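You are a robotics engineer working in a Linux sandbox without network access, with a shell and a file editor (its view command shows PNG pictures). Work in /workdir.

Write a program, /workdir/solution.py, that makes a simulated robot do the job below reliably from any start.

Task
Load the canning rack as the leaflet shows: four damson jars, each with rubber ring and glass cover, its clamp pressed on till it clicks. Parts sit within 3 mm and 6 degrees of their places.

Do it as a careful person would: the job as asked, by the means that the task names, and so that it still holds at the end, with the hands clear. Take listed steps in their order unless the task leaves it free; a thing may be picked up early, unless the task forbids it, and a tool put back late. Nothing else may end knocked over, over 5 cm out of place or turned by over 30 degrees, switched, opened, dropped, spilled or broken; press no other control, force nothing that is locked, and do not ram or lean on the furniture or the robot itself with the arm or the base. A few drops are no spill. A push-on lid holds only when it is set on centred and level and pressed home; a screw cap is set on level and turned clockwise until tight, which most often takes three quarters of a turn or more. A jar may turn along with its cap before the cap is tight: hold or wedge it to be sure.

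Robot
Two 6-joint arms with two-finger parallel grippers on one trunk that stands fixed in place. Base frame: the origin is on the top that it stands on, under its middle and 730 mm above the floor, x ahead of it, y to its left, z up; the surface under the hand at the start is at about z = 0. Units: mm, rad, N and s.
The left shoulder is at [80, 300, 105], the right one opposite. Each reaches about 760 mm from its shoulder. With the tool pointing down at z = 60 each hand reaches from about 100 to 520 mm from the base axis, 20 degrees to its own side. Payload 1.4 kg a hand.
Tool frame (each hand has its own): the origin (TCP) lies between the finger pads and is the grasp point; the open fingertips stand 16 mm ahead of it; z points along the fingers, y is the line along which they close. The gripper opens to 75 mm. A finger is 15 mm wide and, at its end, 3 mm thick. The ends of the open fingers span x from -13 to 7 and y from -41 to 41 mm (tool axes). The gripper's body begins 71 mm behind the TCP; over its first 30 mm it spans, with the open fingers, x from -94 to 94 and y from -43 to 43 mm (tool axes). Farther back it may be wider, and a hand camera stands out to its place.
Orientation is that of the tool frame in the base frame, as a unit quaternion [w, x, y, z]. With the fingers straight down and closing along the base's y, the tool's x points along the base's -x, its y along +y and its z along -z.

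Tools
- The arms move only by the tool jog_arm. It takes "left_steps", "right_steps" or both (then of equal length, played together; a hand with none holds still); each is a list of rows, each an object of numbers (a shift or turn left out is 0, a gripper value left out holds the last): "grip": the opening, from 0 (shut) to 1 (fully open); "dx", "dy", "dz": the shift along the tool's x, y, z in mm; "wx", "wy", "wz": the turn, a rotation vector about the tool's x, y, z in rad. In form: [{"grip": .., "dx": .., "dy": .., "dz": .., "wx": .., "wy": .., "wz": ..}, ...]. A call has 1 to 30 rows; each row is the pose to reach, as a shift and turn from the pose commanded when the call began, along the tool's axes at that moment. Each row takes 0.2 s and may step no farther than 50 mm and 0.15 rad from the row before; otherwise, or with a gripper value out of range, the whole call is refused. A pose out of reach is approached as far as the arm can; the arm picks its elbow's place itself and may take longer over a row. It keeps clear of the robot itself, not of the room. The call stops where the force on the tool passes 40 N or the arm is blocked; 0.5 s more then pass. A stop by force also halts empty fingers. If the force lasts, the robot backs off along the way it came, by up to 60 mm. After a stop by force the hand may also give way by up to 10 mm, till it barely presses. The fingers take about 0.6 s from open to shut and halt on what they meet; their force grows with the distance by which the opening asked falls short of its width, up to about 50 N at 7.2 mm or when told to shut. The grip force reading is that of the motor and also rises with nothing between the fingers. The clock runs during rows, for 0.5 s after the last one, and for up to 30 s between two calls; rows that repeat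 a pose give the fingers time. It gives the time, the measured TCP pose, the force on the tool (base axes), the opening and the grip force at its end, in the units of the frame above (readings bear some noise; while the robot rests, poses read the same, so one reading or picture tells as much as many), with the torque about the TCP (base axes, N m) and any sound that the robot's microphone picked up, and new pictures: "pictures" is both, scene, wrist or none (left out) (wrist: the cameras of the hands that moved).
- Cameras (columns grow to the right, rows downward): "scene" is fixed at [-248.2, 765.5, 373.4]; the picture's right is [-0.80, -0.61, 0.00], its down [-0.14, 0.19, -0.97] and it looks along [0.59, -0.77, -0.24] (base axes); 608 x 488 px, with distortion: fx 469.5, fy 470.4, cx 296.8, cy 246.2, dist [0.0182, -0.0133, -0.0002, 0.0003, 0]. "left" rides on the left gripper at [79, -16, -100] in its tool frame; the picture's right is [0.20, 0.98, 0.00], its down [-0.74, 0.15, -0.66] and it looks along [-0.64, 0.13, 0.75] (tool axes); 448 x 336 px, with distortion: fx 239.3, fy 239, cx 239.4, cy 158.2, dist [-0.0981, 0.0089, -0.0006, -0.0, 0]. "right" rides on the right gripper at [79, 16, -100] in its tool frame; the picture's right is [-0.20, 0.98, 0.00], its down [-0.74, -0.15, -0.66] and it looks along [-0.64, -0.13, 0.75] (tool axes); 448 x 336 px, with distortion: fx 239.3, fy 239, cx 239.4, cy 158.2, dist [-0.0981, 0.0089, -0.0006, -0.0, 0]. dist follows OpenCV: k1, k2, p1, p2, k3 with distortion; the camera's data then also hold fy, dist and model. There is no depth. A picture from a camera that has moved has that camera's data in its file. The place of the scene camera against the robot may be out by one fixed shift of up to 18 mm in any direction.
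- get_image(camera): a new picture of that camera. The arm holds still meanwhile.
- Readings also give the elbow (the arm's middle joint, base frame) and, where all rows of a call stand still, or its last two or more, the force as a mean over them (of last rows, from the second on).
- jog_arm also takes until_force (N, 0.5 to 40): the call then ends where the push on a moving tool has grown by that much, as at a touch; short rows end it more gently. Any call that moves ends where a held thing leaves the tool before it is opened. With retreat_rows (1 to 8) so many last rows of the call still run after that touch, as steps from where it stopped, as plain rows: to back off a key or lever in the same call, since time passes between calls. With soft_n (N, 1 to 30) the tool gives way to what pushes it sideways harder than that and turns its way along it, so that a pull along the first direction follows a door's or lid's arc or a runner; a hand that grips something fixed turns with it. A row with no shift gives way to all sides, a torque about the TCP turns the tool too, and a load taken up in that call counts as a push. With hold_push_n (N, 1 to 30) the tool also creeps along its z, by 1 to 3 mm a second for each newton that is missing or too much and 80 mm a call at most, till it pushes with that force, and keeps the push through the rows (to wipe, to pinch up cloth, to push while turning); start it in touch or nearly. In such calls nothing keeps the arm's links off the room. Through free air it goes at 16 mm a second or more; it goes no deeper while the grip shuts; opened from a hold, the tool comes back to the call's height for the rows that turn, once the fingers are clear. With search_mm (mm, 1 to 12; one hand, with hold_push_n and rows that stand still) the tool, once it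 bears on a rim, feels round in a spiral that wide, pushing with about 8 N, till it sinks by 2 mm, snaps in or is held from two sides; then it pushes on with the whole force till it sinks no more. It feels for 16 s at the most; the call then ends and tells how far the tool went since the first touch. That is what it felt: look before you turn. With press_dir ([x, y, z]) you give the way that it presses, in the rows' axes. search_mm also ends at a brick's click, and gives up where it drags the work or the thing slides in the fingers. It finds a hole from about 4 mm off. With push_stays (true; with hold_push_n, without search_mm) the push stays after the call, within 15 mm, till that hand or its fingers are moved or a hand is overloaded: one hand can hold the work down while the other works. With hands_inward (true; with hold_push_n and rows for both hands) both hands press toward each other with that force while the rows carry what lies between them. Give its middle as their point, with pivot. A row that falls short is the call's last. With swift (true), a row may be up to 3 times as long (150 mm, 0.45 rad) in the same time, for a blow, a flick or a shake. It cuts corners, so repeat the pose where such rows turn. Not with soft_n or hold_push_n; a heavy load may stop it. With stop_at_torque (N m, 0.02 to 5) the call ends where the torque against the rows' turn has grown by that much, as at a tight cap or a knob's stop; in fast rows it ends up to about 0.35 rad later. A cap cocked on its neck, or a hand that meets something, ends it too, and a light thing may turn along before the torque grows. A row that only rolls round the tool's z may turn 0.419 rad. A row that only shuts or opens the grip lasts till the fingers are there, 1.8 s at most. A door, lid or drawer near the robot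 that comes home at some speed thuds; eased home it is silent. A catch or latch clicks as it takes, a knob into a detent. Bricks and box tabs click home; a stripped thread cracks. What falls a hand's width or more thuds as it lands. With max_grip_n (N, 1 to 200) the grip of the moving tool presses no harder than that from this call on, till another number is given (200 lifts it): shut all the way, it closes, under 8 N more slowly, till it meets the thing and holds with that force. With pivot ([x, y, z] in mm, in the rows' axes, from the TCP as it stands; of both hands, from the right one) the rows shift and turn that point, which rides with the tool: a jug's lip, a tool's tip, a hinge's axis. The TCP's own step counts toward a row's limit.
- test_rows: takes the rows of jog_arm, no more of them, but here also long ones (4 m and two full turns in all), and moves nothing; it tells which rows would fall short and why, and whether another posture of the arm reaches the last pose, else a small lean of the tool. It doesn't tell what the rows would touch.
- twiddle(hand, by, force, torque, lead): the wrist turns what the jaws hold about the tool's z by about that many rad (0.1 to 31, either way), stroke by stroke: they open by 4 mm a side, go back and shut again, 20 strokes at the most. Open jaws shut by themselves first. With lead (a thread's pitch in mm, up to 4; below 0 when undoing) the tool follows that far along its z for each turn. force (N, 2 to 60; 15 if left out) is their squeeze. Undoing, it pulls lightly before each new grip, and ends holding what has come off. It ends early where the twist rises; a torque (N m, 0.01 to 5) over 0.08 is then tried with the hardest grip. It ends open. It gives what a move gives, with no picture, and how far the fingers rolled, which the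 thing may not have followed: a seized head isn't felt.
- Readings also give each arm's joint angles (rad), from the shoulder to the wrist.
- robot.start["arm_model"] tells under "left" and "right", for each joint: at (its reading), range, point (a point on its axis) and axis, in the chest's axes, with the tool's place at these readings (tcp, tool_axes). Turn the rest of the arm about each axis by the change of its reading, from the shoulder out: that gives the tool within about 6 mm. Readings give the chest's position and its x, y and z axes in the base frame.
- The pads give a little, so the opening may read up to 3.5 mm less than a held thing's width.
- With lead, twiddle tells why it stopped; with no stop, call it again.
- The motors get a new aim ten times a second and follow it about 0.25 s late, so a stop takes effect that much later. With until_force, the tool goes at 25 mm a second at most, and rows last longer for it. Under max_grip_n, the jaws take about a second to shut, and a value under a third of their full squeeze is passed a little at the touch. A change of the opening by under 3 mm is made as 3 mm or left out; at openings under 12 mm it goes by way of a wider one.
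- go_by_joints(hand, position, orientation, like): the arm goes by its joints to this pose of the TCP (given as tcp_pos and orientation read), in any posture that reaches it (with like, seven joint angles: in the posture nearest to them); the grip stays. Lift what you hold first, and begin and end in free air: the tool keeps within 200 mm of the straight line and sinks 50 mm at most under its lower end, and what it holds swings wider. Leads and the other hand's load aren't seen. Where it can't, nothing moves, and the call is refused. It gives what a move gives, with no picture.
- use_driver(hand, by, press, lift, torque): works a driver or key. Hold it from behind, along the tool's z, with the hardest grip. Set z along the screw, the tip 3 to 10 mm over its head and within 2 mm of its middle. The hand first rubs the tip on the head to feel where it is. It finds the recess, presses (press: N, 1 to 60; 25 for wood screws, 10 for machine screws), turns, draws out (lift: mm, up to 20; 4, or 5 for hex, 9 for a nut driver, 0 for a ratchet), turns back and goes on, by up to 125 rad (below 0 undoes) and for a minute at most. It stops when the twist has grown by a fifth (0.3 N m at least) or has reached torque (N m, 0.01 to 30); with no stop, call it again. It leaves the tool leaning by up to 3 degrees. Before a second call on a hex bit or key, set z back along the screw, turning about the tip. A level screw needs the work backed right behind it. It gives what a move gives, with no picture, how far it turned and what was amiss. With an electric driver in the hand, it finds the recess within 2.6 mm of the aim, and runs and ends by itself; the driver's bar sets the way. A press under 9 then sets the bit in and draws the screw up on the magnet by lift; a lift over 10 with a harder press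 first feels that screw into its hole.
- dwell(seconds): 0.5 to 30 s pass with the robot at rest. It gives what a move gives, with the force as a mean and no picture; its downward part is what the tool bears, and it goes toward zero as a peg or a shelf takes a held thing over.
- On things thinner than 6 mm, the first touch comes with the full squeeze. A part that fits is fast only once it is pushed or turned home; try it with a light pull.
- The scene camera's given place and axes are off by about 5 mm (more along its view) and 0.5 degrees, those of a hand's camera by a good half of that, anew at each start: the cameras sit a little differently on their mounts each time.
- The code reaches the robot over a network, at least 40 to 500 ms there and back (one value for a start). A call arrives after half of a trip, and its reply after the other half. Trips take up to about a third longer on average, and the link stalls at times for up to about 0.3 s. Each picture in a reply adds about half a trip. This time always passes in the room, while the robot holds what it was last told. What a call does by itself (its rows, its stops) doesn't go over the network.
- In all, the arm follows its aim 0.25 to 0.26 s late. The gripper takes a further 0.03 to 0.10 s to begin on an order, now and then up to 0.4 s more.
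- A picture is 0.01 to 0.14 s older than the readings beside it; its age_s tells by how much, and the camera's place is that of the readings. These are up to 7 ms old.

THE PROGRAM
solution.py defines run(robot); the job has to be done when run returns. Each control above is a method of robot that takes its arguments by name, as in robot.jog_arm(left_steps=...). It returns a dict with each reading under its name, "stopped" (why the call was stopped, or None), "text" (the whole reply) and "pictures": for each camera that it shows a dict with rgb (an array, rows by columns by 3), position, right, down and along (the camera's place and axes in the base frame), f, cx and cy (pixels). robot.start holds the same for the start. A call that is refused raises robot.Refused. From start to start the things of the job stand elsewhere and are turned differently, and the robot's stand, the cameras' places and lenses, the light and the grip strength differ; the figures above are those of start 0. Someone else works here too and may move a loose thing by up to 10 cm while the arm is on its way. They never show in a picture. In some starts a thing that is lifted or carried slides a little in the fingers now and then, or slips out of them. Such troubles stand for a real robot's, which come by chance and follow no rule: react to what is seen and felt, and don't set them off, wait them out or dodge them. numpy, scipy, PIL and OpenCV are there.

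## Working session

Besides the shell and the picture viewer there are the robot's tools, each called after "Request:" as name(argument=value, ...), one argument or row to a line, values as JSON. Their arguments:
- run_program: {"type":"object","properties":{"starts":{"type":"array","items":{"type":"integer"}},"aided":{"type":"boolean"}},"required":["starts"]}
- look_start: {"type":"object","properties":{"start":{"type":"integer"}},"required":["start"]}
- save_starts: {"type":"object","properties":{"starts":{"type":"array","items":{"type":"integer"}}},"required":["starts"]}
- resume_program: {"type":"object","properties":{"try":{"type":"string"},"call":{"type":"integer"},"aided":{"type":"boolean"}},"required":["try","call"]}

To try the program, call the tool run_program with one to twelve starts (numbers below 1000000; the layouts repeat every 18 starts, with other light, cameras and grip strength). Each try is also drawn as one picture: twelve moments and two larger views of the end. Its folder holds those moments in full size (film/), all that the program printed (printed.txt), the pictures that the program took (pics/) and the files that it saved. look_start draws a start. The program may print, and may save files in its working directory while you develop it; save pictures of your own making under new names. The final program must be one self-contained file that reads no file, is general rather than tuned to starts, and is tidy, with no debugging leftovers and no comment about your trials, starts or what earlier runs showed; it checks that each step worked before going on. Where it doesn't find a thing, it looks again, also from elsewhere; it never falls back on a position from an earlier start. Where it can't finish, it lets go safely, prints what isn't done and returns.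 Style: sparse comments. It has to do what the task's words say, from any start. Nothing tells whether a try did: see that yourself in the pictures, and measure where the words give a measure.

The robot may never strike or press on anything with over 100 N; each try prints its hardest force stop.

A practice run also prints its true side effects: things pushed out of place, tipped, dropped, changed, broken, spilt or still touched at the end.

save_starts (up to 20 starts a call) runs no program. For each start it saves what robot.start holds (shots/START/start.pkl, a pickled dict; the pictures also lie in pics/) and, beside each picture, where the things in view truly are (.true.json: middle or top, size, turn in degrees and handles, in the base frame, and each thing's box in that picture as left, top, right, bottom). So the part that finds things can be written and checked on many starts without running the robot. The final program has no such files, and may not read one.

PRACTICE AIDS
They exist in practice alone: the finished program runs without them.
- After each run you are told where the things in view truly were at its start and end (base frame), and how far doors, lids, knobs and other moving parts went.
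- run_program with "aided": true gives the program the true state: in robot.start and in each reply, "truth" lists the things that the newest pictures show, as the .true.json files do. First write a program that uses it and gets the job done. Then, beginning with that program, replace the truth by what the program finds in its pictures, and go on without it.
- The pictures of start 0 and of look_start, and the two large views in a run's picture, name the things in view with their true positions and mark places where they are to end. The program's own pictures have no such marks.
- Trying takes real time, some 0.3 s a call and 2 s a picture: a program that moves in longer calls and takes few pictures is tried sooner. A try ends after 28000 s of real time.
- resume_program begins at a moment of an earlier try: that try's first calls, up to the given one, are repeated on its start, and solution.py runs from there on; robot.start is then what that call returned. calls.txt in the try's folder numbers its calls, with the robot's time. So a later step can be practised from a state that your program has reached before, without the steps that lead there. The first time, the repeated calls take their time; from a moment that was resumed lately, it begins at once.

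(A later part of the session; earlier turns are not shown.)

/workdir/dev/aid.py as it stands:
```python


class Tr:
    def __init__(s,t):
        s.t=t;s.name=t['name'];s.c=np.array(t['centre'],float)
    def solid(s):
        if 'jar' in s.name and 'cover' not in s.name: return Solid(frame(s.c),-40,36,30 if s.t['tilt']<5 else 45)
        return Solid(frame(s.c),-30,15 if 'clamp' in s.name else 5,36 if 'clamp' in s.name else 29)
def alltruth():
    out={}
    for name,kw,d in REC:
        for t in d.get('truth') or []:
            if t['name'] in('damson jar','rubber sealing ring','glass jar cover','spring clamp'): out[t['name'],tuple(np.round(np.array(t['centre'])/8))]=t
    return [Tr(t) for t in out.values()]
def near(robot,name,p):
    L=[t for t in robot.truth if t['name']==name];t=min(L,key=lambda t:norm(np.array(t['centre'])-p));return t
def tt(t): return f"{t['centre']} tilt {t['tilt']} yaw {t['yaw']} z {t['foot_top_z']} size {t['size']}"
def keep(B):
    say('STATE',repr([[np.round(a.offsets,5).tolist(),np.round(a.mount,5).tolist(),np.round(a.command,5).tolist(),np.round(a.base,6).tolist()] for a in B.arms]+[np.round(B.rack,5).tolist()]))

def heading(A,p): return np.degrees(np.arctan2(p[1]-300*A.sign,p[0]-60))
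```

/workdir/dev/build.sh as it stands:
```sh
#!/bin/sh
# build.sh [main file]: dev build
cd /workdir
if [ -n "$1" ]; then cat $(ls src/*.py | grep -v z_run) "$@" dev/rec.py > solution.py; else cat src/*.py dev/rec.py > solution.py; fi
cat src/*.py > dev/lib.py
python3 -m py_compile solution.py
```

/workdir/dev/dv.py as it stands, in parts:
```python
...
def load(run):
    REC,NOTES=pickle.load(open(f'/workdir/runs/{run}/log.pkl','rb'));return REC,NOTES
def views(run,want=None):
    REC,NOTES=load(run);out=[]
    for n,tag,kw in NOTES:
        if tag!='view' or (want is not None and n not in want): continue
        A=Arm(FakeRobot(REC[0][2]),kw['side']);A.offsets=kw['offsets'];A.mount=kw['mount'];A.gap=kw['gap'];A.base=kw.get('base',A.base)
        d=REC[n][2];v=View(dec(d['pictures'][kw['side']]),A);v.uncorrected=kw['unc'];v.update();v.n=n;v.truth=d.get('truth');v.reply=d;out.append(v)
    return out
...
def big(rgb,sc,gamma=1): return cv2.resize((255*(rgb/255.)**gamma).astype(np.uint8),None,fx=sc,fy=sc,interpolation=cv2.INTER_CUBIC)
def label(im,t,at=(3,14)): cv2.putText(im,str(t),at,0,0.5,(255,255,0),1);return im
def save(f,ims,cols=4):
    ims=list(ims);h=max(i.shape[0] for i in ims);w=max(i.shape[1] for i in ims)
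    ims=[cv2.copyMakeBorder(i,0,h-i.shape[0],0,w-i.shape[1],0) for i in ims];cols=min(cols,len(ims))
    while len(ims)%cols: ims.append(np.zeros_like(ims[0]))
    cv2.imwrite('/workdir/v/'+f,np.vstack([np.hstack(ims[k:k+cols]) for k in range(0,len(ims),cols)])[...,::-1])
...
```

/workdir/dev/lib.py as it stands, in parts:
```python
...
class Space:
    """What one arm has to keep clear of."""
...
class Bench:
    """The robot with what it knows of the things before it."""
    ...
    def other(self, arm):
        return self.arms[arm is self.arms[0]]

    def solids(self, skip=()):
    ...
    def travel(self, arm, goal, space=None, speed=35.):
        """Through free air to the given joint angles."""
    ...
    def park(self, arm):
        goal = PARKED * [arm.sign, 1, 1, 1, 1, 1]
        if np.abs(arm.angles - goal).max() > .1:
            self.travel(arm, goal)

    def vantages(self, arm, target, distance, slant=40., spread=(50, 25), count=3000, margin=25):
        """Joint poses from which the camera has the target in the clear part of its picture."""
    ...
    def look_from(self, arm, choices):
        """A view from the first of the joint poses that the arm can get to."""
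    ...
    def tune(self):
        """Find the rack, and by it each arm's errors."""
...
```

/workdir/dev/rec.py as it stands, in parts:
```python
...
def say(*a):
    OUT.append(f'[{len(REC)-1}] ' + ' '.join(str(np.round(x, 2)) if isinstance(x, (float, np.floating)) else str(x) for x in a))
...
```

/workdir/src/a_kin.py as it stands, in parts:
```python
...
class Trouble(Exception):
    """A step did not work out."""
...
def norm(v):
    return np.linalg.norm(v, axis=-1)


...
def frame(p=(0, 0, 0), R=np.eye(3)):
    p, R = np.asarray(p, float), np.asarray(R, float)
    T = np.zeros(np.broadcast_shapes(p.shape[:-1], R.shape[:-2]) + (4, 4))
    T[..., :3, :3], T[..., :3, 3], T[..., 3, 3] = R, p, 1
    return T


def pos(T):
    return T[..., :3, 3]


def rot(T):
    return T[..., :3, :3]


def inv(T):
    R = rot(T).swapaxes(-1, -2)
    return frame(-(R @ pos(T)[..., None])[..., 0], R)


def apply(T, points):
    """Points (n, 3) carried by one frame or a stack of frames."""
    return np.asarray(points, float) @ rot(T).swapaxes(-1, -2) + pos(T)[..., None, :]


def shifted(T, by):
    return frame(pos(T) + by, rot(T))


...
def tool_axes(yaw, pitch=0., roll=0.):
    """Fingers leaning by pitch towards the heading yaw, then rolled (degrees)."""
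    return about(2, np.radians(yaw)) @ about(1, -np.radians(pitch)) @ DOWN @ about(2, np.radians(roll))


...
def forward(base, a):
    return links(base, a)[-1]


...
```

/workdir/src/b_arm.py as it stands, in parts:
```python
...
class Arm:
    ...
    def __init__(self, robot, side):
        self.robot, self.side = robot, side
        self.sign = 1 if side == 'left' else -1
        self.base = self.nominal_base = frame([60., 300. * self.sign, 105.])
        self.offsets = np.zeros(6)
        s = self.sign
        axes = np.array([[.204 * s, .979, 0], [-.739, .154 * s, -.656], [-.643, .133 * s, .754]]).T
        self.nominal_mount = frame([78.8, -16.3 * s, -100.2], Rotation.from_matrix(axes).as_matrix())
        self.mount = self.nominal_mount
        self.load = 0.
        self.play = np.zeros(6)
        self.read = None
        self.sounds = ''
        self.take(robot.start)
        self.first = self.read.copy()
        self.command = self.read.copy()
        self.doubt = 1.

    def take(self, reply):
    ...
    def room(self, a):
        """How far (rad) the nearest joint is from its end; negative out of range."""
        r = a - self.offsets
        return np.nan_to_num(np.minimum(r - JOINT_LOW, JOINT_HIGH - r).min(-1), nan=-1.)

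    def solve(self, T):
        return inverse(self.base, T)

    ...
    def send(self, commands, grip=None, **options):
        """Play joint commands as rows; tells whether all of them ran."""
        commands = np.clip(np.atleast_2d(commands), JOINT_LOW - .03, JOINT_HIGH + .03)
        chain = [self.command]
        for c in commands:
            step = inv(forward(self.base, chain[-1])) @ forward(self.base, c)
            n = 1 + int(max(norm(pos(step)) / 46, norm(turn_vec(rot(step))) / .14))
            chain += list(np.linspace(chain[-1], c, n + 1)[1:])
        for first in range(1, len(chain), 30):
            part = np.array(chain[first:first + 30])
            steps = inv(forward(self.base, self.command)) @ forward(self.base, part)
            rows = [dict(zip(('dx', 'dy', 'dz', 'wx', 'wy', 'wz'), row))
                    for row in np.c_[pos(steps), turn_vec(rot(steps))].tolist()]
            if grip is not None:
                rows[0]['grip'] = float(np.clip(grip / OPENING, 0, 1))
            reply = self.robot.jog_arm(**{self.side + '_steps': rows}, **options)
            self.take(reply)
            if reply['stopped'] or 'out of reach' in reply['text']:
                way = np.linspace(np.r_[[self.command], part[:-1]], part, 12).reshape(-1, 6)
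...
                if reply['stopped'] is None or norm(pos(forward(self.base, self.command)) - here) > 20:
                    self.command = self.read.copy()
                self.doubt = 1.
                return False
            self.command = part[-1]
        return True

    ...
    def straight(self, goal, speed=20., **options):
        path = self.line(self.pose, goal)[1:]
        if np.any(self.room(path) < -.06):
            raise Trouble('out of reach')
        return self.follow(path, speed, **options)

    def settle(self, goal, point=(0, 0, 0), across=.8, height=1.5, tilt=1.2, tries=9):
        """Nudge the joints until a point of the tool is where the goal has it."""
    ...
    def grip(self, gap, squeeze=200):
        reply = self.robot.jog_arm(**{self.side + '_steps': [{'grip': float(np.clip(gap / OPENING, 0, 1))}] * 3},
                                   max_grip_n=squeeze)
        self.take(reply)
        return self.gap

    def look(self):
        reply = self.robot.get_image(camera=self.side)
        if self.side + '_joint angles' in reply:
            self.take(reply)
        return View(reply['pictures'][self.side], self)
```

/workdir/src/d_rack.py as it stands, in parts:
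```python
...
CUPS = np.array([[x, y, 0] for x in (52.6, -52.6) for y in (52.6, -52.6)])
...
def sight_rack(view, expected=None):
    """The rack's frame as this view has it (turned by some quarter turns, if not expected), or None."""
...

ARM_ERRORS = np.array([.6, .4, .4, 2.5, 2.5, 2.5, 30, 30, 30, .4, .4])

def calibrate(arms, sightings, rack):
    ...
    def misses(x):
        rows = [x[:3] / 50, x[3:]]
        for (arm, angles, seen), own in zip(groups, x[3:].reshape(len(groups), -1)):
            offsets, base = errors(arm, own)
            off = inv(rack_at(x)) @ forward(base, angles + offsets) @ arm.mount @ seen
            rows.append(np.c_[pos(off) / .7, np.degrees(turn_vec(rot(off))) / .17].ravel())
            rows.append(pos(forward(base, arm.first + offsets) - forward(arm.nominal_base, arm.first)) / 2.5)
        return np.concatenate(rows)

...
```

```bash
cd /workdir && sed -i 's/30, 30, 30, .4, .4\]/30, 30, 30, .6, .6]/; s/arm.first)) \/ 2.5)/arm.first)) \/ 3)/' src/d_rack.py && cat >> dev/aid.py <<'E'
def restore(B,S):
    for a,s in zip(B.arms,S):
        a.offsets,a.mount,a.command,a.base=map(np.array,s);a.doubt=.3
    B.rack=np.array(S[2]);B.surveyed=True
def snap(robot,A,name,tag=''):
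    v=A.look();t=near(robot,name,pos(A.pose));say(tag,'tcp',pos(A.pose),'gap',A.gap,'F',A.force,tt(t),A.sounds);A.sounds='';return t
def goto(B,A,G,skip=(),held=None):
    a=A.solve(G)
    if A.room(a)<0: raise Trouble(f'no ik {np.degrees(a)}')
    B.travel(A,a,Space(A,B.solids(skip),B.other(A),held=held));A.settle(G)
def rackerr(B,A):
    T=sight_rack(A.look(),B.rack);return B.rack if T is None else T
def closeups(B,A,p,n=4,dist=(125,150),slant=65):
    ch=B.vantages(A,p,dist,slant,(30,20),6000,10)
    cams=pos(forward(A.base,ch)@A.mount);pk=[int(np.argmax(cams[:,2]))]
    while len(pk)<n: pk.append(int(np.argmax(norm(cams[:,None]-cams[pk]).min(1))))
    for k in pk: B.look_from(A,[ch[k]])
E
cat > dev/e9.py <<'E'
def run(robot):
    B=Bench(robot);B.tune();B.things=alltruth();B.surveyed=True
    L,R=B.arms;J,RI,CO='damson jar','rubber sealing ring','glass jar cover'
    th=lambda n,p:min([t for t in B.things if t.name==n],key=lambda t:norm(t.c[:2]-p))
    t=th(J,(392,195));A=L
    closeups(B,A,t.c+[0,0,15])
    G=frame(t.c+[0,0,75],tool_axes(heading(A,t.c),10));goto(B,A,G);snap(robot,A,J)
    G=shifted(G,[0,0,-48]);A.straight(G,10);A.settle(G);snap(robot,A,J);A.grip(0,25);snap(robot,A,J)
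    A.straight(shifted(G,[0,0,30]),10);snap(robot,A,J);B.things.remove(t)
    cup=apply(B.rack,CUPS)[2];G=frame(cup+[0,0,62+25],tool_axes(heading(A,cup),10));goto(B,A,G,held=np.array([[-5,0,35,30],[0,0,0,33.]]))
    cup=apply(rackerr(B,A),CUPS)[2];say('cup',cup);G=frame(cup+[0,0,62+22],rot(G));A.settle(G);snap(robot,A,J)
    for k in range(3): G=shifted(G,[0,0,-8]);A.straight(G,5,touching=True);snap(robot,A,J,'down')
    A.grip(75);snap(robot,A,J);A.straight(shifted(G,[0,0,55]),10);j=Tr(snap(robot,A,J));B.things.append(j)
    closeups(B,A,j.c+[0,0,30],3)
    c=th(CO,(292,395));closeups(B,A,c.c,4);B.park(A)
    A=R;t=th(RI,(292,-190));closeups(B,A,t.c,4)
    G=frame(t.c+[0,0,40],tool_axes(heading(A,t.c),10));goto(B,A,G);snap(robot,A,RI);keep(B)
    G=shifted(G,[0,0,-33]);A.straight(G,8);A.settle(G);snap(robot,A,RI)
    A.grip(0,3);snap(robot,A,RI,'3N');A.straight(shifted(G,[0,0,30]),8);snap(robot,A,RI,'lifted');keep(B);B.things.remove(t)
    top=j.c+[0,0,35];G=frame(top+[0,0,30],tool_axes(heading(A,top),10));goto(B,A,G,held=np.array([[0,0,5,30.]]));snap(robot,A,RI)
    top=apply(rackerr(B,A)@inv(B.rack),[top])[0]-apply(B.rack,[[0,0,0]])[0]+[377,0,18]-[377,0,18]+pos(B.rack)+(pos(B.rack)-[377,0,18]);say('top',top);G=frame(top+[0,0,16],rot(G));A.settle(G);snap(robot,A,RI);keep(B)
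    for k in range(3): G=shifted(G,[0,0,-4]);A.straight(G,5,touching=True);snap(robot,A,RI,'down')
    A.grip(75);snap(robot,A,RI);A.straight(shifted(G,[0,0,45]),10);snap(robot,A,RI);closeups(B,A,top,3);B.park(A);keep(B)
    A=L;t=c
    G=frame(t.c+[0,0,45],tool_axes(heading(A,t.c),10));goto(B,A,G);snap(robot,A,CO)
    G=shifted(G,[0,0,-35]);A.straight(G,8);A.settle(G);snap(robot,A,CO)
    A.grip(0,15);snap(robot,A,CO);A.straight(shifted(G,[0,0,30]),8);snap(robot,A,CO,'lifted');B.things.remove(t)
    G=frame(top+[0,0,35],tool_axes(heading(A,top),10));goto(B,A,G,held=np.array([[0,0,5,30.]]));snap(robot,A,CO)
    top=apply(rackerr(B,A),[j.c+[0,0,35]-[377,0,18]])[0];say('top',top);G=frame(top+[0,0,22],rot(G));A.settle(G);snap(robot,A,CO);keep(B)
    for k in range(3): G=shifted(G,[0,0,-4]);A.straight(G,5,touching=True);snap(robot,A,CO,'down')
    A.grip(75);snap(robot,A,CO);A.straight(shifted(G,[0,0,45]),10);snap(robot,A,CO);j.c[2]+=10;closeups(B,A,top,3);B.park(A)
    t=th('spring clamp',(237,-346));closeups(B,R,t.c,7,(110,135));keep(B)
E
dev/build.sh dev/aid.py dev/e9.py
```

```text
(no output)
```

Request:
run_program(
  starts=[2],
  aided=true,
)

```text
start 2: the program ran to its end; ended at 335 s after 206 calls; force stops 0; side effects: none; picture: runs/012_start2/film.png
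truly, at the start (base frame, mm): damson jar middle [147.0, 124.0, 28.0], turned 91.0 degrees; rubber sealing ring middle [292.0, -190.0, 27.0], turned -90.0 degrees; glass jar cover middle [292.0, 395.0, 29.0], turned -90.0 degrees; rubber sealing ring middle [292.0, -285.0, 27.0], turned -90.0 degrees; glass jar cover middle [392.0, 395.0, 29.0], turned -90.0 degrees; damson jar middle [392.0, 195.0, 47.0], turned -81.0 degrees; rubber sealing ring middle [392.0, -190.0, 27.0], turned -90.0 degrees; glass jar cover middle [492.0, 295.0, 29.0], turned -90.0 degrees; damson jar middle [369.0, 305.0, 47.0], turned -69.0 degrees; rubber sealing ring middle [392.0, -285.0, 27.0], turned -90.0 degrees; glass jar cover middle [492.0, 195.0, 29.0], turned -90.0 degrees; spring clamp middle [237.0, -346.0, 19.0], turned 150.0 degrees; spring clamp middle [491.0, -453.0, 19.0], turned 135.0 degrees; spring clamp middle [503.0, -146.0, 19.0], turned -173.0 degrees; spring clamp middle [516.0, -299.0, 19.0], turned -179.0 degrees; canning leaflet middle [651.0, 355.0, 133.0], turned -90.0 degrees
truly, at the end (base frame, mm): damson jar middle [147.0, 124.0, 28.0], turned 91.0 degrees; rubber sealing ring middle [293.0, -189.0, 27.0], turned -90.0 degrees; glass jar cover middle [292.0, 393.0, 29.0], turned -90.0 degrees; rubber sealing ring middle [292.0, -285.0, 27.0], turned -90.0 degrees; glass jar cover middle [392.0, 395.0, 29.0], turned -90.0 degrees; damson jar middle [337.0, 49.0, 57.0], turned -105.0 degrees; rubber sealing ring middle [392.0, -190.0, 27.0], turned -90.0 degrees; glass jar cover middle [492.0, 295.0, 29.0], turned -90.0 degrees; damson jar middle [369.0, 305.0, 47.0], turned -69.0 degrees; rubber sealing ring middle [392.0, -285.0, 27.0], turned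 -90.0 degrees; glass jar cover middle [492.0, 195.0, 29.0], turned -90.0 degrees; spring clamp middle [237.0, -346.0, 19.0], turned 150.0 degrees; spring clamp middle [491.0, -453.0, 19.0], turned 135.0 degrees; spring clamp middle [503.0, -146.0, 19.0], turned -173.0 degrees; spring clamp middle [516.0, -299.0, 19.0], turned -179.0 degrees; tank stopper middle [13.0, -275.0, -294.0], turned 0.0 degrees
```

```bash
cd /workdir && sed 's/STATE.*/STATE/' runs/012_start2/out.txt | cut -c1-200
```

```text
[18] tune left 0.97 7 0.66 [378.63  -0.28  18.  ] [-0.01  0.37 -0.22 -1.91  0.71  1.43]
[33] tune right 0.97 14 0.77 [378.83   0.26  18.  ] [ 0.17  0.6   0.02  0.36 -1.06 -4.35]
[44]  tcp [391.44 195.05 120.92] gap 75.0 F [1.  0.5 1.3] [392.0, 195.0, 47.0] tilt 0 yaw -81.0 z [12.0, 82.0] size [58.0, 58.0, 70.0] 
[47]  tcp [391.64 195.26  73.23] gap 75.0 F [ 0.8 -0.3 -0.3] [392.0, 195.0, 47.0] tilt 0 yaw -81.0 z [12.0, 82.0] size [58.0, 58.0, 70.0] 
[49]  tcp [392.33 194.99  73.13] gap 57.0 F [1.3 0.4 1. ] [392.0, 194.0, 47.0] tilt 1 yaw -81.0 z [12.0, 83.0] size [58.0, 58.0, 70.0] 
[51]  tcp [387.01 197.49  98.05] gap 57.0 F [-0.8  1.6 -4.2] [385.0, 197.0, 72.0] tilt 3 yaw -81.0 z [36.0, 109.0] size [58.0, 58.0, 70.0] 
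[59] cup [326.83  53.05  18.66]
[60]  tcp [326.25  52.96 103.91] gap 57.0 F [ 0.2 -0.6 -2.2] [325.0, 53.0, 78.0] tilt 2 yaw -107.0 z [42.0, 114.0] size [58.0, 58.0, 70.0] 
[62] down tcp [328.38  52.18  94.2 ] gap 57.0 F [ 3.3 -2.2 -2.2] [328.0, 52.0, 68.0] tilt 2 yaw -106.0 z [32.0, 105.0] size [58.0, 58.0, 70.0] 
[64] down tcp [326.73  51.98  85.5 ] gap 57.0 F [ 0.6 -2.  -2. ] [326.0, 51.0, 60.0] tilt 1 yaw -106.0 z [24.0, 96.0] size [58.0, 58.0, 70.0] 
[66] down tcp [326.56  52.55  80.7 ] gap 57.0 F [-0.4 -0.9  0. ] [325.0, 52.0, 55.0] tilt 2 yaw -107.0 z [19.0, 91.0] size [58.0, 58.0, 70.0] 
[68]  tcp [328.35  52.3   80.51] gap 75.0 F [1.  0.3 0.3] [326.0, 52.0, 53.0] tilt 0 yaw -107.0 z [18.0, 88.0] size [58.0, 58.0, 70.0] 
[70]  tcp [325.43  53.32 137.95] gap 75.0 F [-3.2  1.7 -2.1] [326.0, 52.0, 53.0] tilt 0 yaw -107.0 z [18.0, 88.0] size [58.0, 58.0, 70.0] 
[99]  tcp [ 291.81 -190.13   67.02] gap 75.0 F [1.5 1.5 0.2] [292.0, -190.0, 27.0] tilt 0 yaw -90.0 z [26.0, 29.0] size [57.0, 56.0, 2.0] 
[99] STATE
[105]  tcp [ 291.25 -190.17   34.06] gap 75.0 F [ 0.3  1.2 -0.8] [292.0, -190.0, 27.0] tilt 0 yaw -90.0 z [26.0, 29.0] size [57.0, 56.0, 2.0] 
[107] 3N tcp [ 289.82 -190.85   34.19] gap 56.8 F [0.5 0.6 0.7] [292.0, -189.0, 27.0] tilt 0 yaw -90.0 z [26.0, 29.0] size [57.0, 56.0, 2.0] 
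[109] lifted tcp [ 289.87 -189.45   63.17] gap 42.6 F [-1.7 -0.1 -1.4] [293.0, -189.0, 27.0] tilt 0 yaw -90.0 z [26.0, 29.0] size [57.0, 56.0, 2.0] 
[109] STATE
[120]  tcp [326.3   52.4  119.25] gap 0.0 F [-2.9 -4.1 -2.5] [293.0, -189.0, 27.0] tilt 0 yaw -90.0 z [26.0, 29.0] size [57.0, 56.0, 2.0] 
[121] top [328.3   51.91  87.51]
[131]  tcp [326.96  50.72 106.06] gap 0.0 F [-0.2  1.6  9.7] [293.0, -189.0, 27.0] tilt 0 yaw -90.0 z [26.0, 29.0] size [57.0, 56.0, 2.0] 
[131] STATE
[133] down tcp [326.73  50.67 106.38] gap 0.0 F [-0.1  0.3  9.7] [293.0, -189.0, 27.0] tilt 0 yaw -90.0 z [26.0, 29.0] size [57.0, 56.0, 2.0] 
[135] down tcp [326.47  50.96 105.42] gap 0.0 F [-2.8 -2.  10.7] [293.0, -189.0, 27.0] tilt 0 yaw -90.0 z [26.0, 29.0] size [57.0, 56.0, 2.0] 
[137] down tcp [326.35  50.65 104.98] gap 0.0 F [-1.7  0.5 15.1] [293.0, -189.0, 27.0] tilt 0 yaw -90.0 z [26.0, 29.0] size [57.0, 56.0, 2.0] 
[139]  tcp [342.92  58.44  79.14] gap 74.6 F [-0.8 -0.2  1.6] [293.0, -189.0, 27.0] tilt 0 yaw -90.0 z [26.0, 29.0] size [57.0, 56.0, 2.0] 
[141]  tcp [339.08  61.97 124.39] gap 74.6 F [-3.5 -4.2 -2. ] [293.0, -189.0, 27.0] tilt 0 yaw -90.0 z [26.0, 29.0] size [57.0, 56.0, 2.0] 
[148] STATE
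[157]  tcp [291.95 395.56  73.67] gap 75.0 F [-0.9 -0.2  0.1] [292.0, 395.0, 29.0] tilt 0 yaw -90.0 z [23.0, 34.0] size [58.0, 58.0, 11.0] 
[161]  tcp [292.02 394.55  38.9 ] gap 75.0 F [ 0.9  0.8 -0.8] [292.0, 395.0, 29.0] tilt 0 yaw -90.0 z [23.0, 34.0] size [58.0, 58.0, 11.0] 
[163]  tcp [294.21 395.42  39.81] gap 57.4 F [-0.1  0.3 -0.3] [293.0, 394.0, 29.0] tilt 0 yaw -90.0 z [23.0, 34.0] size [58.0, 58.0, 11.0] 
[165] lifted tcp [291.94 394.44  67.13] gap 44.2 F [-1.4 -0.2 -2. ] [292.0, 393.0, 29.0] tilt 0 yaw -90.0 z [23.0, 34.0] size [58.0, 58.0, 11.0] 
[172]  tcp [327.83  52.4  121.86] gap 0.0 F [-1.4  1.   0.1] [492.0, 195.0, 29.0] tilt 0 yaw -90.0 z [23.0, 34.0] size [58.0, 58.0, 11.0] 
[173] top [328.38  53.22  87.87]
[175]  tcp [328.48  52.52 108.43] gap 0.0 F [ 3.  -3.9  1. ] [492.0, 195.0, 29.0] tilt 0 yaw -90.0 z [23.0, 34.0] size [58.0, 58.0, 11.0] 
[175] STATE
[177] down tcp [329.82  51.8  107.05] gap 0.0 F [ 2.3 -2.5  1.4] [492.0, 195.0, 29.0] tilt 0 yaw -90.0 z [23.0, 34.0] size [58.0, 58.0, 11.0] 
[179] down tcp [329.8   51.48 102.81] gap 0.0 F [ 2.6 -3.   2.1] [492.0, 195.0, 29.0] tilt 0 yaw -90.0 z [23.0, 34.0] size [58.0, 58.0, 11.0] 
[181] down tcp [329.58  51.66 102.56] gap 0.0 F [ 0.8 -1.4  3.9] [492.0, 195.0, 29.0] tilt 0 yaw -90.0 z [23.0, 34.0] size [58.0, 58.0, 11.0] 
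[183]  tcp [328.39  50.09 103.58] gap 75.0 F [ 0.9 -0.3  2.1] [492.0, 195.0, 29.0] tilt 0 yaw -90.0 z [23.0, 34.0] size [58.0, 58.0, 11.0] 
[185]  tcp [327.4   53.8  143.44] gap 75.0 F [-4.2  2.1 -2.7] [492.0, 195.0, 29.0] tilt 0 yaw -90.0 z [23.0, 34.0] size [58.0, 58.0, 11.0] 
[206] STATE
cpu 8
```

```bash
cd /workdir/dev && cat > t.py <<'E'
from dv import *
REC,_=load('012_start2')
for n in (48,106,108,162,164): d=REC[n][2];print(n,REC[n][1].get('max_grip_n'),d['stopped'],[(k,v) for k,v in d.items() if 'finger' in k],[l for l in d['text'].split('\n') if not re.match('(left|right|chest)',l)])
V={v.n:v for v in views('012_start2')}
print(list(V))
save('a.png',[label(big(V[n].rgb,1.3),n) for n in (91,93,95,97,105,107,109,161,163)if n in V],3)
E
python3 t.py
```

```text
48 25 None [('left_finger_gap', 57.0), ('left_finger_force', 20.9), ('right_finger_gap', 75.0), ('right_finger_force', 0.2)] ['time_s: 104.3']
106 3 None [('left_finger_gap', 75.0), ('left_finger_force', 0.1), ('right_finger_gap', 56.8), ('right_finger_force', 7.3)] ['time_s: 206.9']
108 None stopped in row 6 (right hand): the held thing left the tool; the commanded pose is now the measured one [('left_finger_gap', 75.0), ('left_finger_force', 0.1), ('right_finger_gap', 42.6), ('right_finger_force', 0.0)] ['time_s: 208.8', 'stopped in row 6 (right hand): the held thing left the tool; the commanded pose is now the measured one']
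162 15 None [('left_finger_gap', 57.4), ('left_finger_force', 14.0), ('right_finger_gap', 74.6), ('right_finger_force', 0.2)] ['time_s: 279.7']
164 None stopped in row 6 (left hand): the held thing left the tool; the commanded pose is now the measured one [('left_finger_gap', 44.2), ('left_finger_force', 0.1), ('right_finger_gap', 74.6), ('right_finger_force', 0.0)] ['time_s: 281.9', 'stopped in row 6 (left hand): the held thing left the tool; the commanded pose is now the measured one']
[4, 6, 8, 10, 12, 14, 16, 18, 21, 23, 25, 27, 29, 31, 33, 36, 38, 41, 44, 47, 49, 51, 59, 60, 62, 64, 66, 68, 70, 72, 74, 76, 79, 81, 84, 86, 89, 91, 94, 96, 99, 105, 107, 109, 120, 121, 131, 133, 135, 137, 139, 141, 143, 145, 147, 157, 161, 163, 165, 172, 173, 175, 177, 179, 181, 183, 185, 187, 189, 191, 194, 196, 198, 200, 202, 204, 206]
```

View /workdir/v/a.png

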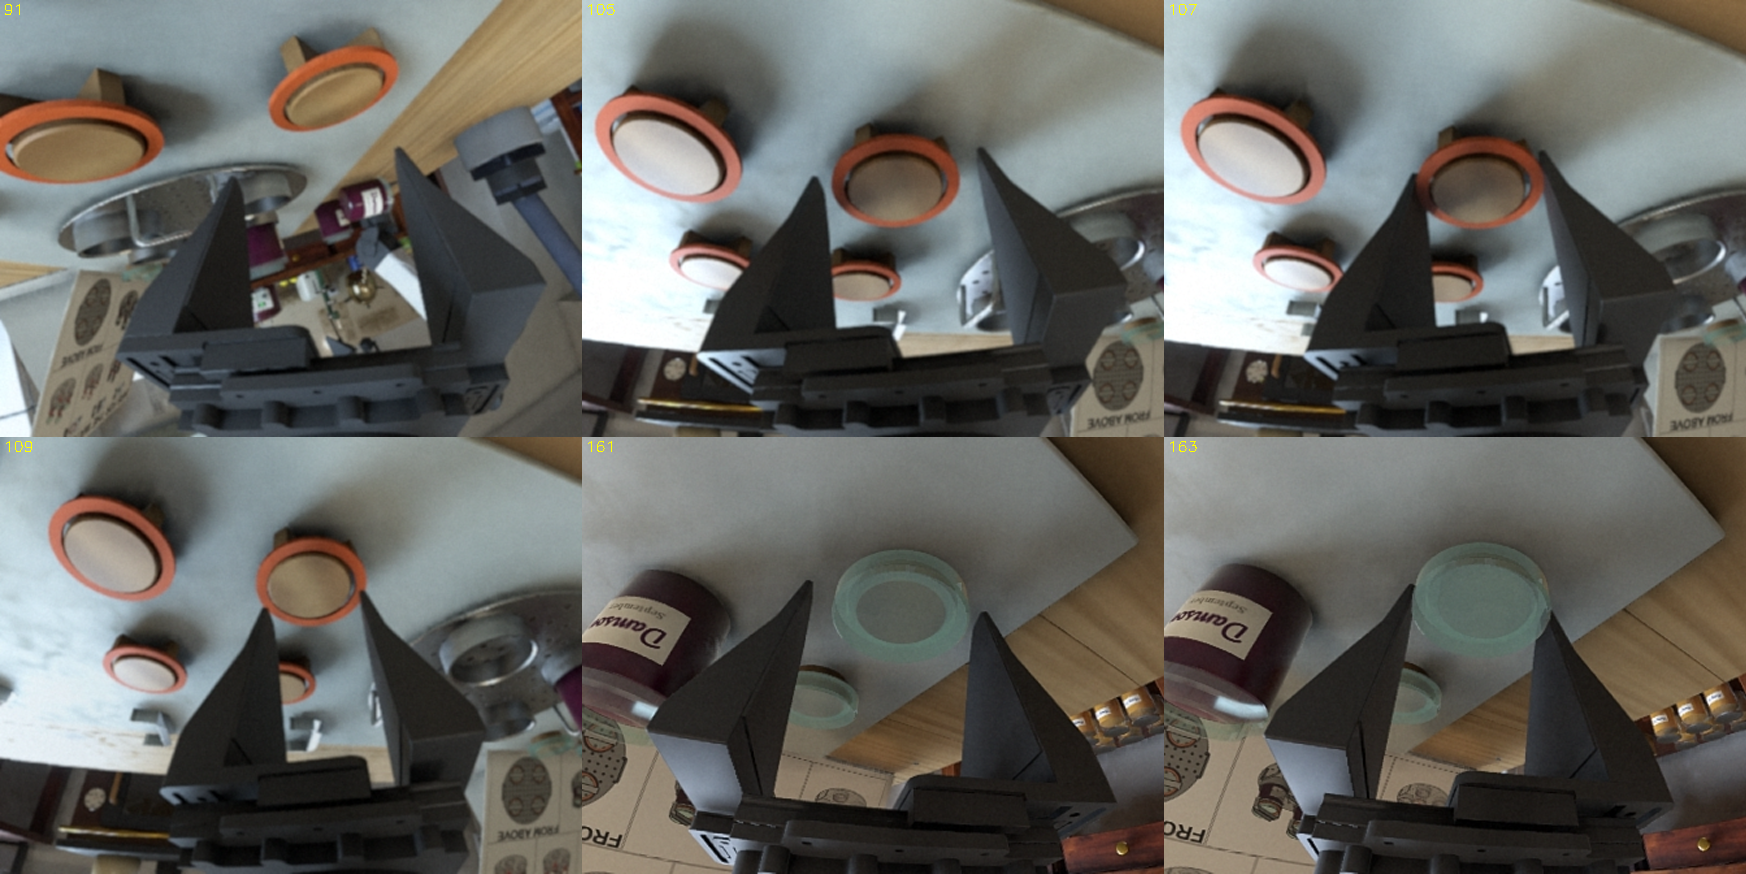

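```bash
cd /workdir && cat > dev/state.sh <<'E'
#!/bin/sh
# state.sh run call -> dev/st.py
cd /workdir; echo "STATE=$(grep "^\[$2\] STATE" runs/$1/out.txt | tail -1 | sed 's/.*STATE //')" > dev/st.py
E
chmod +x dev/state.sh; dev/state.sh 012_start2 99
python3 - <<'E'
s=open('/workdir/src/b_arm.py').read()
a=s.index("            if reply['stopped'] or 'out of reach'");b=s.index("                self.doubt = 1.\n                return False")
s=s[:a]+'''            self.stop = reply['stopped']
            if self.stop or 'out of reach' in reply['text']:
                way = np.linspace(np.r_[[self.command], part[:-1]], part, 12).reshape(-1, 6)
                here = pos(forward(self.base, self.read))
                self.command = way[np.argmin(norm(pos(forward(self.base, way)) - here))]
                if not self.stop or 'the measured one' in self.stop or norm(pos(forward(self.base, self.command)) - here) > 20:
                    self.command = self.read.copy()
'''+s[b:]
s=s.replace("        self.sounds = ''\n","        self.sounds, self.stop = '', None\n")
open('/workdir/src/b_arm.py','w').write(s)
E
cat > dev/e10.py <<'E'
def run(robot):
    B=Bench(robot);restore(B,STATE);L,R=B.arms;A=R;J,RI,CO='damson jar','rubber sealing ring','glass jar cover'
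    for dz,F in ((7,3),(7,10),(3,3),(3,10)):
        A.grip(75);t=snap(robot,A,RI,f'--- {dz} {F}');c=np.array(t['centre']);c[2]=27
        G=frame(c+[0,0,dz],tool_axes(heading(A,c)*0,10));A.straight(shifted(G,[0,0,25]),10);A.settle(shifted(G,[0,0,25]));A.straight(G,8);A.settle(G)
        A.grip(0,F);snap(robot,A,RI,'shut')
        for k in (5,10,18,30,45):
            ok=A.straight(shifted(G,[0,0,k]),4);snap(robot,A,RI,A.stop)
            if not ok: break
        else: A.straight(shifted(G,[0,0,8]),8);A.settle(shifted(G,[0,0,8]));A.straight(G,4)
E
dev/build.sh dev/aid.py dev/st.py dev/e10.py
```

```text
(no output)
```

Request:
resume_program(
  try="012_start2",
  call=98,
  aided=true,
)

```text
start 2: the program ran to its end; ended at 302 s after 91 calls; force stops 1, the hardest at 43 N; side effects: jars board is still touched; jr ring1 is still touched; picture: runs/013_start2/film.png
truly, at the start (base frame, mm): damson jar middle [147.0, 124.0, 28.0], turned 91.0 degrees; rubber sealing ring middle [292.0, -190.0, 27.0], turned -90.0 degrees; glass jar cover middle [292.0, 395.0, 29.0], turned -90.0 degrees; rubber sealing ring middle [292.0, -285.0, 27.0], turned -90.0 degrees; glass jar cover middle [392.0, 395.0, 29.0], turned -90.0 degrees; damson jar middle [392.0, 195.0, 47.0], turned -81.0 degrees; rubber sealing ring middle [392.0, -190.0, 27.0], turned -90.0 degrees; glass jar cover middle [492.0, 295.0, 29.0], turned -90.0 degrees; damson jar middle [369.0, 305.0, 47.0], turned -69.0 degrees; rubber sealing ring middle [392.0, -285.0, 27.0], turned -90.0 degrees; glass jar cover middle [492.0, 195.0, 29.0], turned -90.0 degrees; spring clamp middle [237.0, -346.0, 19.0], turned 150.0 degrees; spring clamp middle [491.0, -453.0, 19.0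], turned 135.0 degrees; spring clamp middle [503.0, -146.0, 19.0], turned -173.0 degrees; spring clamp middle [516.0, -299.0, 19.0], turned -179.0 degrees; canning leaflet middle [651.0, 355.0, 133.0], turned -90.0 degrees
truly, at the end (base frame, mm): damson jar middle [147.0, 124.0, 28.0], turned 91.0 degrees; rubber sealing ring middle [295.0, -190.0, 32.0], turned -102.0 degrees; glass jar cover middle [292.0, 395.0, 29.0], turned -90.0 degrees; rubber sealing ring middle [292.0, -285.0, 27.0], turned -90.0 degrees; glass jar cover middle [392.0, 395.0, 29.0], turned -90.0 degrees; damson jar middle [326.0, 53.0, 53.0], turned -107.0 degrees; rubber sealing ring middle [392.0, -190.0, 27.0], turned -90.0 degrees; glass jar cover middle [492.0, 295.0, 29.0], turned -90.0 degrees; damson jar middle [369.0, 305.0, 47.0], turned -68.0 degrees; rubber sealing ring middle [392.0, -285.0, 27.0], turned -90.0 degrees; glass jar cover middle [492.0, 195.0, 29.0], turned -90.0 degrees; spring clamp middle [237.0, -346.0, 19.0], turned 150.0 degrees; spring clamp middle [491.0, -453.0, 19.0], turned 135.0 degrees; spring clamp middle [503.0, -146.0, 19.0], turned -173.0 degrees; canning rack middle [377.0, 0.0, 34.0], turned -90.0 degrees; jar board middle [377.0, 0.0, 16.0], turned -90.0 degrees
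```

```bash
cd /workdir && sed -n '95,102p' runs/012_start2/calls.txt | cut -c1-150; sed 's/STATE.*/STATE/' runs/013*/out.txt | cut -c1-220
```

```text
95 193.3 s jog_arm
96 193.4 s get_image
97 196.7 s jog_arm
98 197.7 s jog_arm
99 197.8 s get_image
100 200.2 s jog_arm
101 201.3 s jog_arm
102 202.3 s jog_arm
[2] --- 7 3 tcp [ 291.66 -190.39   67.01] gap 75.0 F [ 1.1  0.5 -0.6] [292.0, -190.0, 27.0] tilt 0 yaw -90.0 z [26.0, 29.0] size [57.0, 56.0, 2.0] 
[11] shut tcp [ 290.23 -189.96   34.46] gap 56.9 F [-0.8  0.3  1.3] [292.0, -190.0, 27.0] tilt 0 yaw -90.0 z [26.0, 29.0] size [57.0, 56.0, 2.0] 
[13] None tcp [ 291.11 -189.88   39.3 ] gap 56.5 F [-0.1  1.1 -1.8] [292.0, -190.0, 31.0] tilt 0 yaw -91.0 z [30.0, 33.0] size [57.0, 56.0, 2.0] 
[15] None tcp [ 291.19 -191.07   44.22] gap 56.4 F [-0.6 -0.1 -1.5] [293.0, -191.0, 31.0] tilt 1 yaw -90.0 z [29.0, 33.0] size [57.0, 56.0, 2.0] 
[17] stopped in row 6 (right hand): the held thing left the tool; the commanded pose is now the measured one tcp [ 291.37 -189.32   51.84] gap 41.3 F [ 0.   0.2 -1.2] [293.0, -190.0, 27.0] tilt 0 yaw -91.0 z [26.0, 29.0]
[19] --- 7 10 tcp [ 291.23 -189.39   51.6 ] gap 75.0 F [ 1.6  0.4 -0.7] [293.0, -190.0, 27.0] tilt 0 yaw -91.0 z [26.0, 29.0] size [57.0, 56.0, 2.0] 
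[36] shut tcp [ 290.53 -190.59   33.88] gap 56.5 F [ 0.3  0.5 -0.2] [293.0, -191.0, 28.0] tilt 0 yaw -91.0 z [26.0, 29.0] size [57.0, 56.0, 2.0] 
[38] None tcp [ 291.39 -190.62   37.95] gap 55.7 F [-0.8  0.3 -1.5] [293.0, -191.0, 31.0] tilt 0 yaw -90.0 z [30.0, 33.0] size [57.0, 56.0, 2.0] 
[40] None tcp [ 291.78 -190.3    43.04] gap 56.2 F [-0.7 -0.4 -2.6] [294.0, -190.0, 28.0] tilt 0 yaw -90.0 z [27.0, 30.0] size [57.0, 56.0, 2.0] 
[42] stopped in row 5 (right hand): the held thing left the tool; the commanded pose is now the measured one tcp [ 292.98 -190.15   51.35] gap 45.0 F [ 0.1  0.  -1.6] [294.0, -190.0, 27.0] tilt 0 yaw -89.0 z [26.0, 29.0]
[44] --- 3 3 tcp [ 292.59 -190.33   51.33] gap 75.0 F [ 0.5 -1.   0.6] [294.0, -190.0, 27.0] tilt 0 yaw -89.0 z [26.0, 29.0] size [57.0, 56.0, 2.0] 
[57] shut tcp [ 294.71 -189.49   30.4 ] gap 56.8 F [-1.1 -0.3  4.7] [294.0, -189.0, 27.0] tilt 0 yaw -89.0 z [26.0, 29.0] size [57.0, 56.0, 2.0] 
[59] None tcp [ 293.4  -189.99   34.89] gap 56.5 F [ 0.2  0.4 -2. ] [292.0, -190.0, 31.0] tilt 0 yaw -90.0 z [29.0, 32.0] size [57.0, 56.0, 2.0] 
[61] None tcp [ 293.24 -190.52   39.85] gap 56.5 F [ 0.   1.1 -1.5] [292.0, -191.0, 28.0] tilt 0 yaw -90.0 z [26.0, 29.0] size [57.0, 56.0, 2.0] 
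[63] stopped in row 6 (right hand): the held thing left the tool; the commanded pose is now the measured one tcp [ 293.11 -189.83   48.06] gap 49.1 F [-0.4  0.3 -1.5] [291.0, -190.0, 27.0] tilt 0 yaw -91.0 z [26.0, 29.0]
[65] --- 3 10 tcp [ 293.   -189.88   47.66] gap 75.0 F [-0.5 -0.8 -0.1] [291.0, -190.0, 27.0] tilt 0 yaw -91.0 z [26.0, 29.0] size [57.0, 56.0, 2.0] 
[70] shut tcp [ 291.53 -189.75   30.1 ] gap 56.8 F [ 0.4 -1.3  5.9] [291.0, -190.0, 27.0] tilt 0 yaw -91.0 z [26.0, 29.0] size [57.0, 56.0, 2.0] 
[72] None tcp [ 290.94 -190.24   33.88] gap 56.8 F [ 0.7 -0.1 -1.9] [290.0, -191.0, 30.0] tilt 0 yaw -90.0 z [29.0, 32.0] size [57.0, 56.0, 2.0] 
[74] None tcp [ 290.68 -190.16   40.73] gap 56.4 F [-0.8 -0.1 -1.3] [292.0, -190.0, 31.0] tilt 0 yaw -91.0 z [29.0, 32.0] size [57.0, 56.0, 2.0] 
[76] None tcp [ 290.98 -190.07   48.49] gap 40.8 F [-0.1 -0.3 -1.7] [291.0, -190.0, 32.0] tilt 0 yaw -92.0 z [31.0, 34.0] size [57.0, 56.0, 2.0] 
[78] None tcp [ 291.14 -189.92   59.84] gap 26.2 F [-0.2  1.  -1.6] [295.0, -190.0, 42.0] tilt 0 yaw -101.0 z [40.0, 43.0] size [57.0, 56.0, 2.0] 
[80] None tcp [ 289.53 -190.7    73.69] gap 26.2 F [ 0.   0.  -1.2] [294.0, -190.0, 56.0] tilt 0 yaw -102.0 z [55.0, 57.0] size [57.0, 56.0, 2.0] 
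cpu 1
```

```bash
cd /workdir/dev && cat > t.py <<'E'
from dv import *
V={v.n:v for v in views('013_start2')}
o=(140,70)
save('a.png',[label(big(V[n].rgb[70:220,140:340],2.9),n) for n in (11,13,15,70,72,74,76,78,80)if n in V],3)
REC,_=load('013_start2')
for n in (10,12,14,69,71,73,75,77,79): d=REC[n][2];print(n,d['time_s'],d['right_finger_gap'],d['right_finger_force'])
E
python3 t.py
```

```text
10 212.6 56.9 4.2
12 214.8 56.5 6.3
14 217.2 56.4 8.5
69 278.0 56.8 7.6
71 279.8 56.8 8.1
73 282.0 56.4 13.7
75 284.0 40.8 0.2
77 286.2 26.2 8.5
79 288.5 26.2 8.2
```

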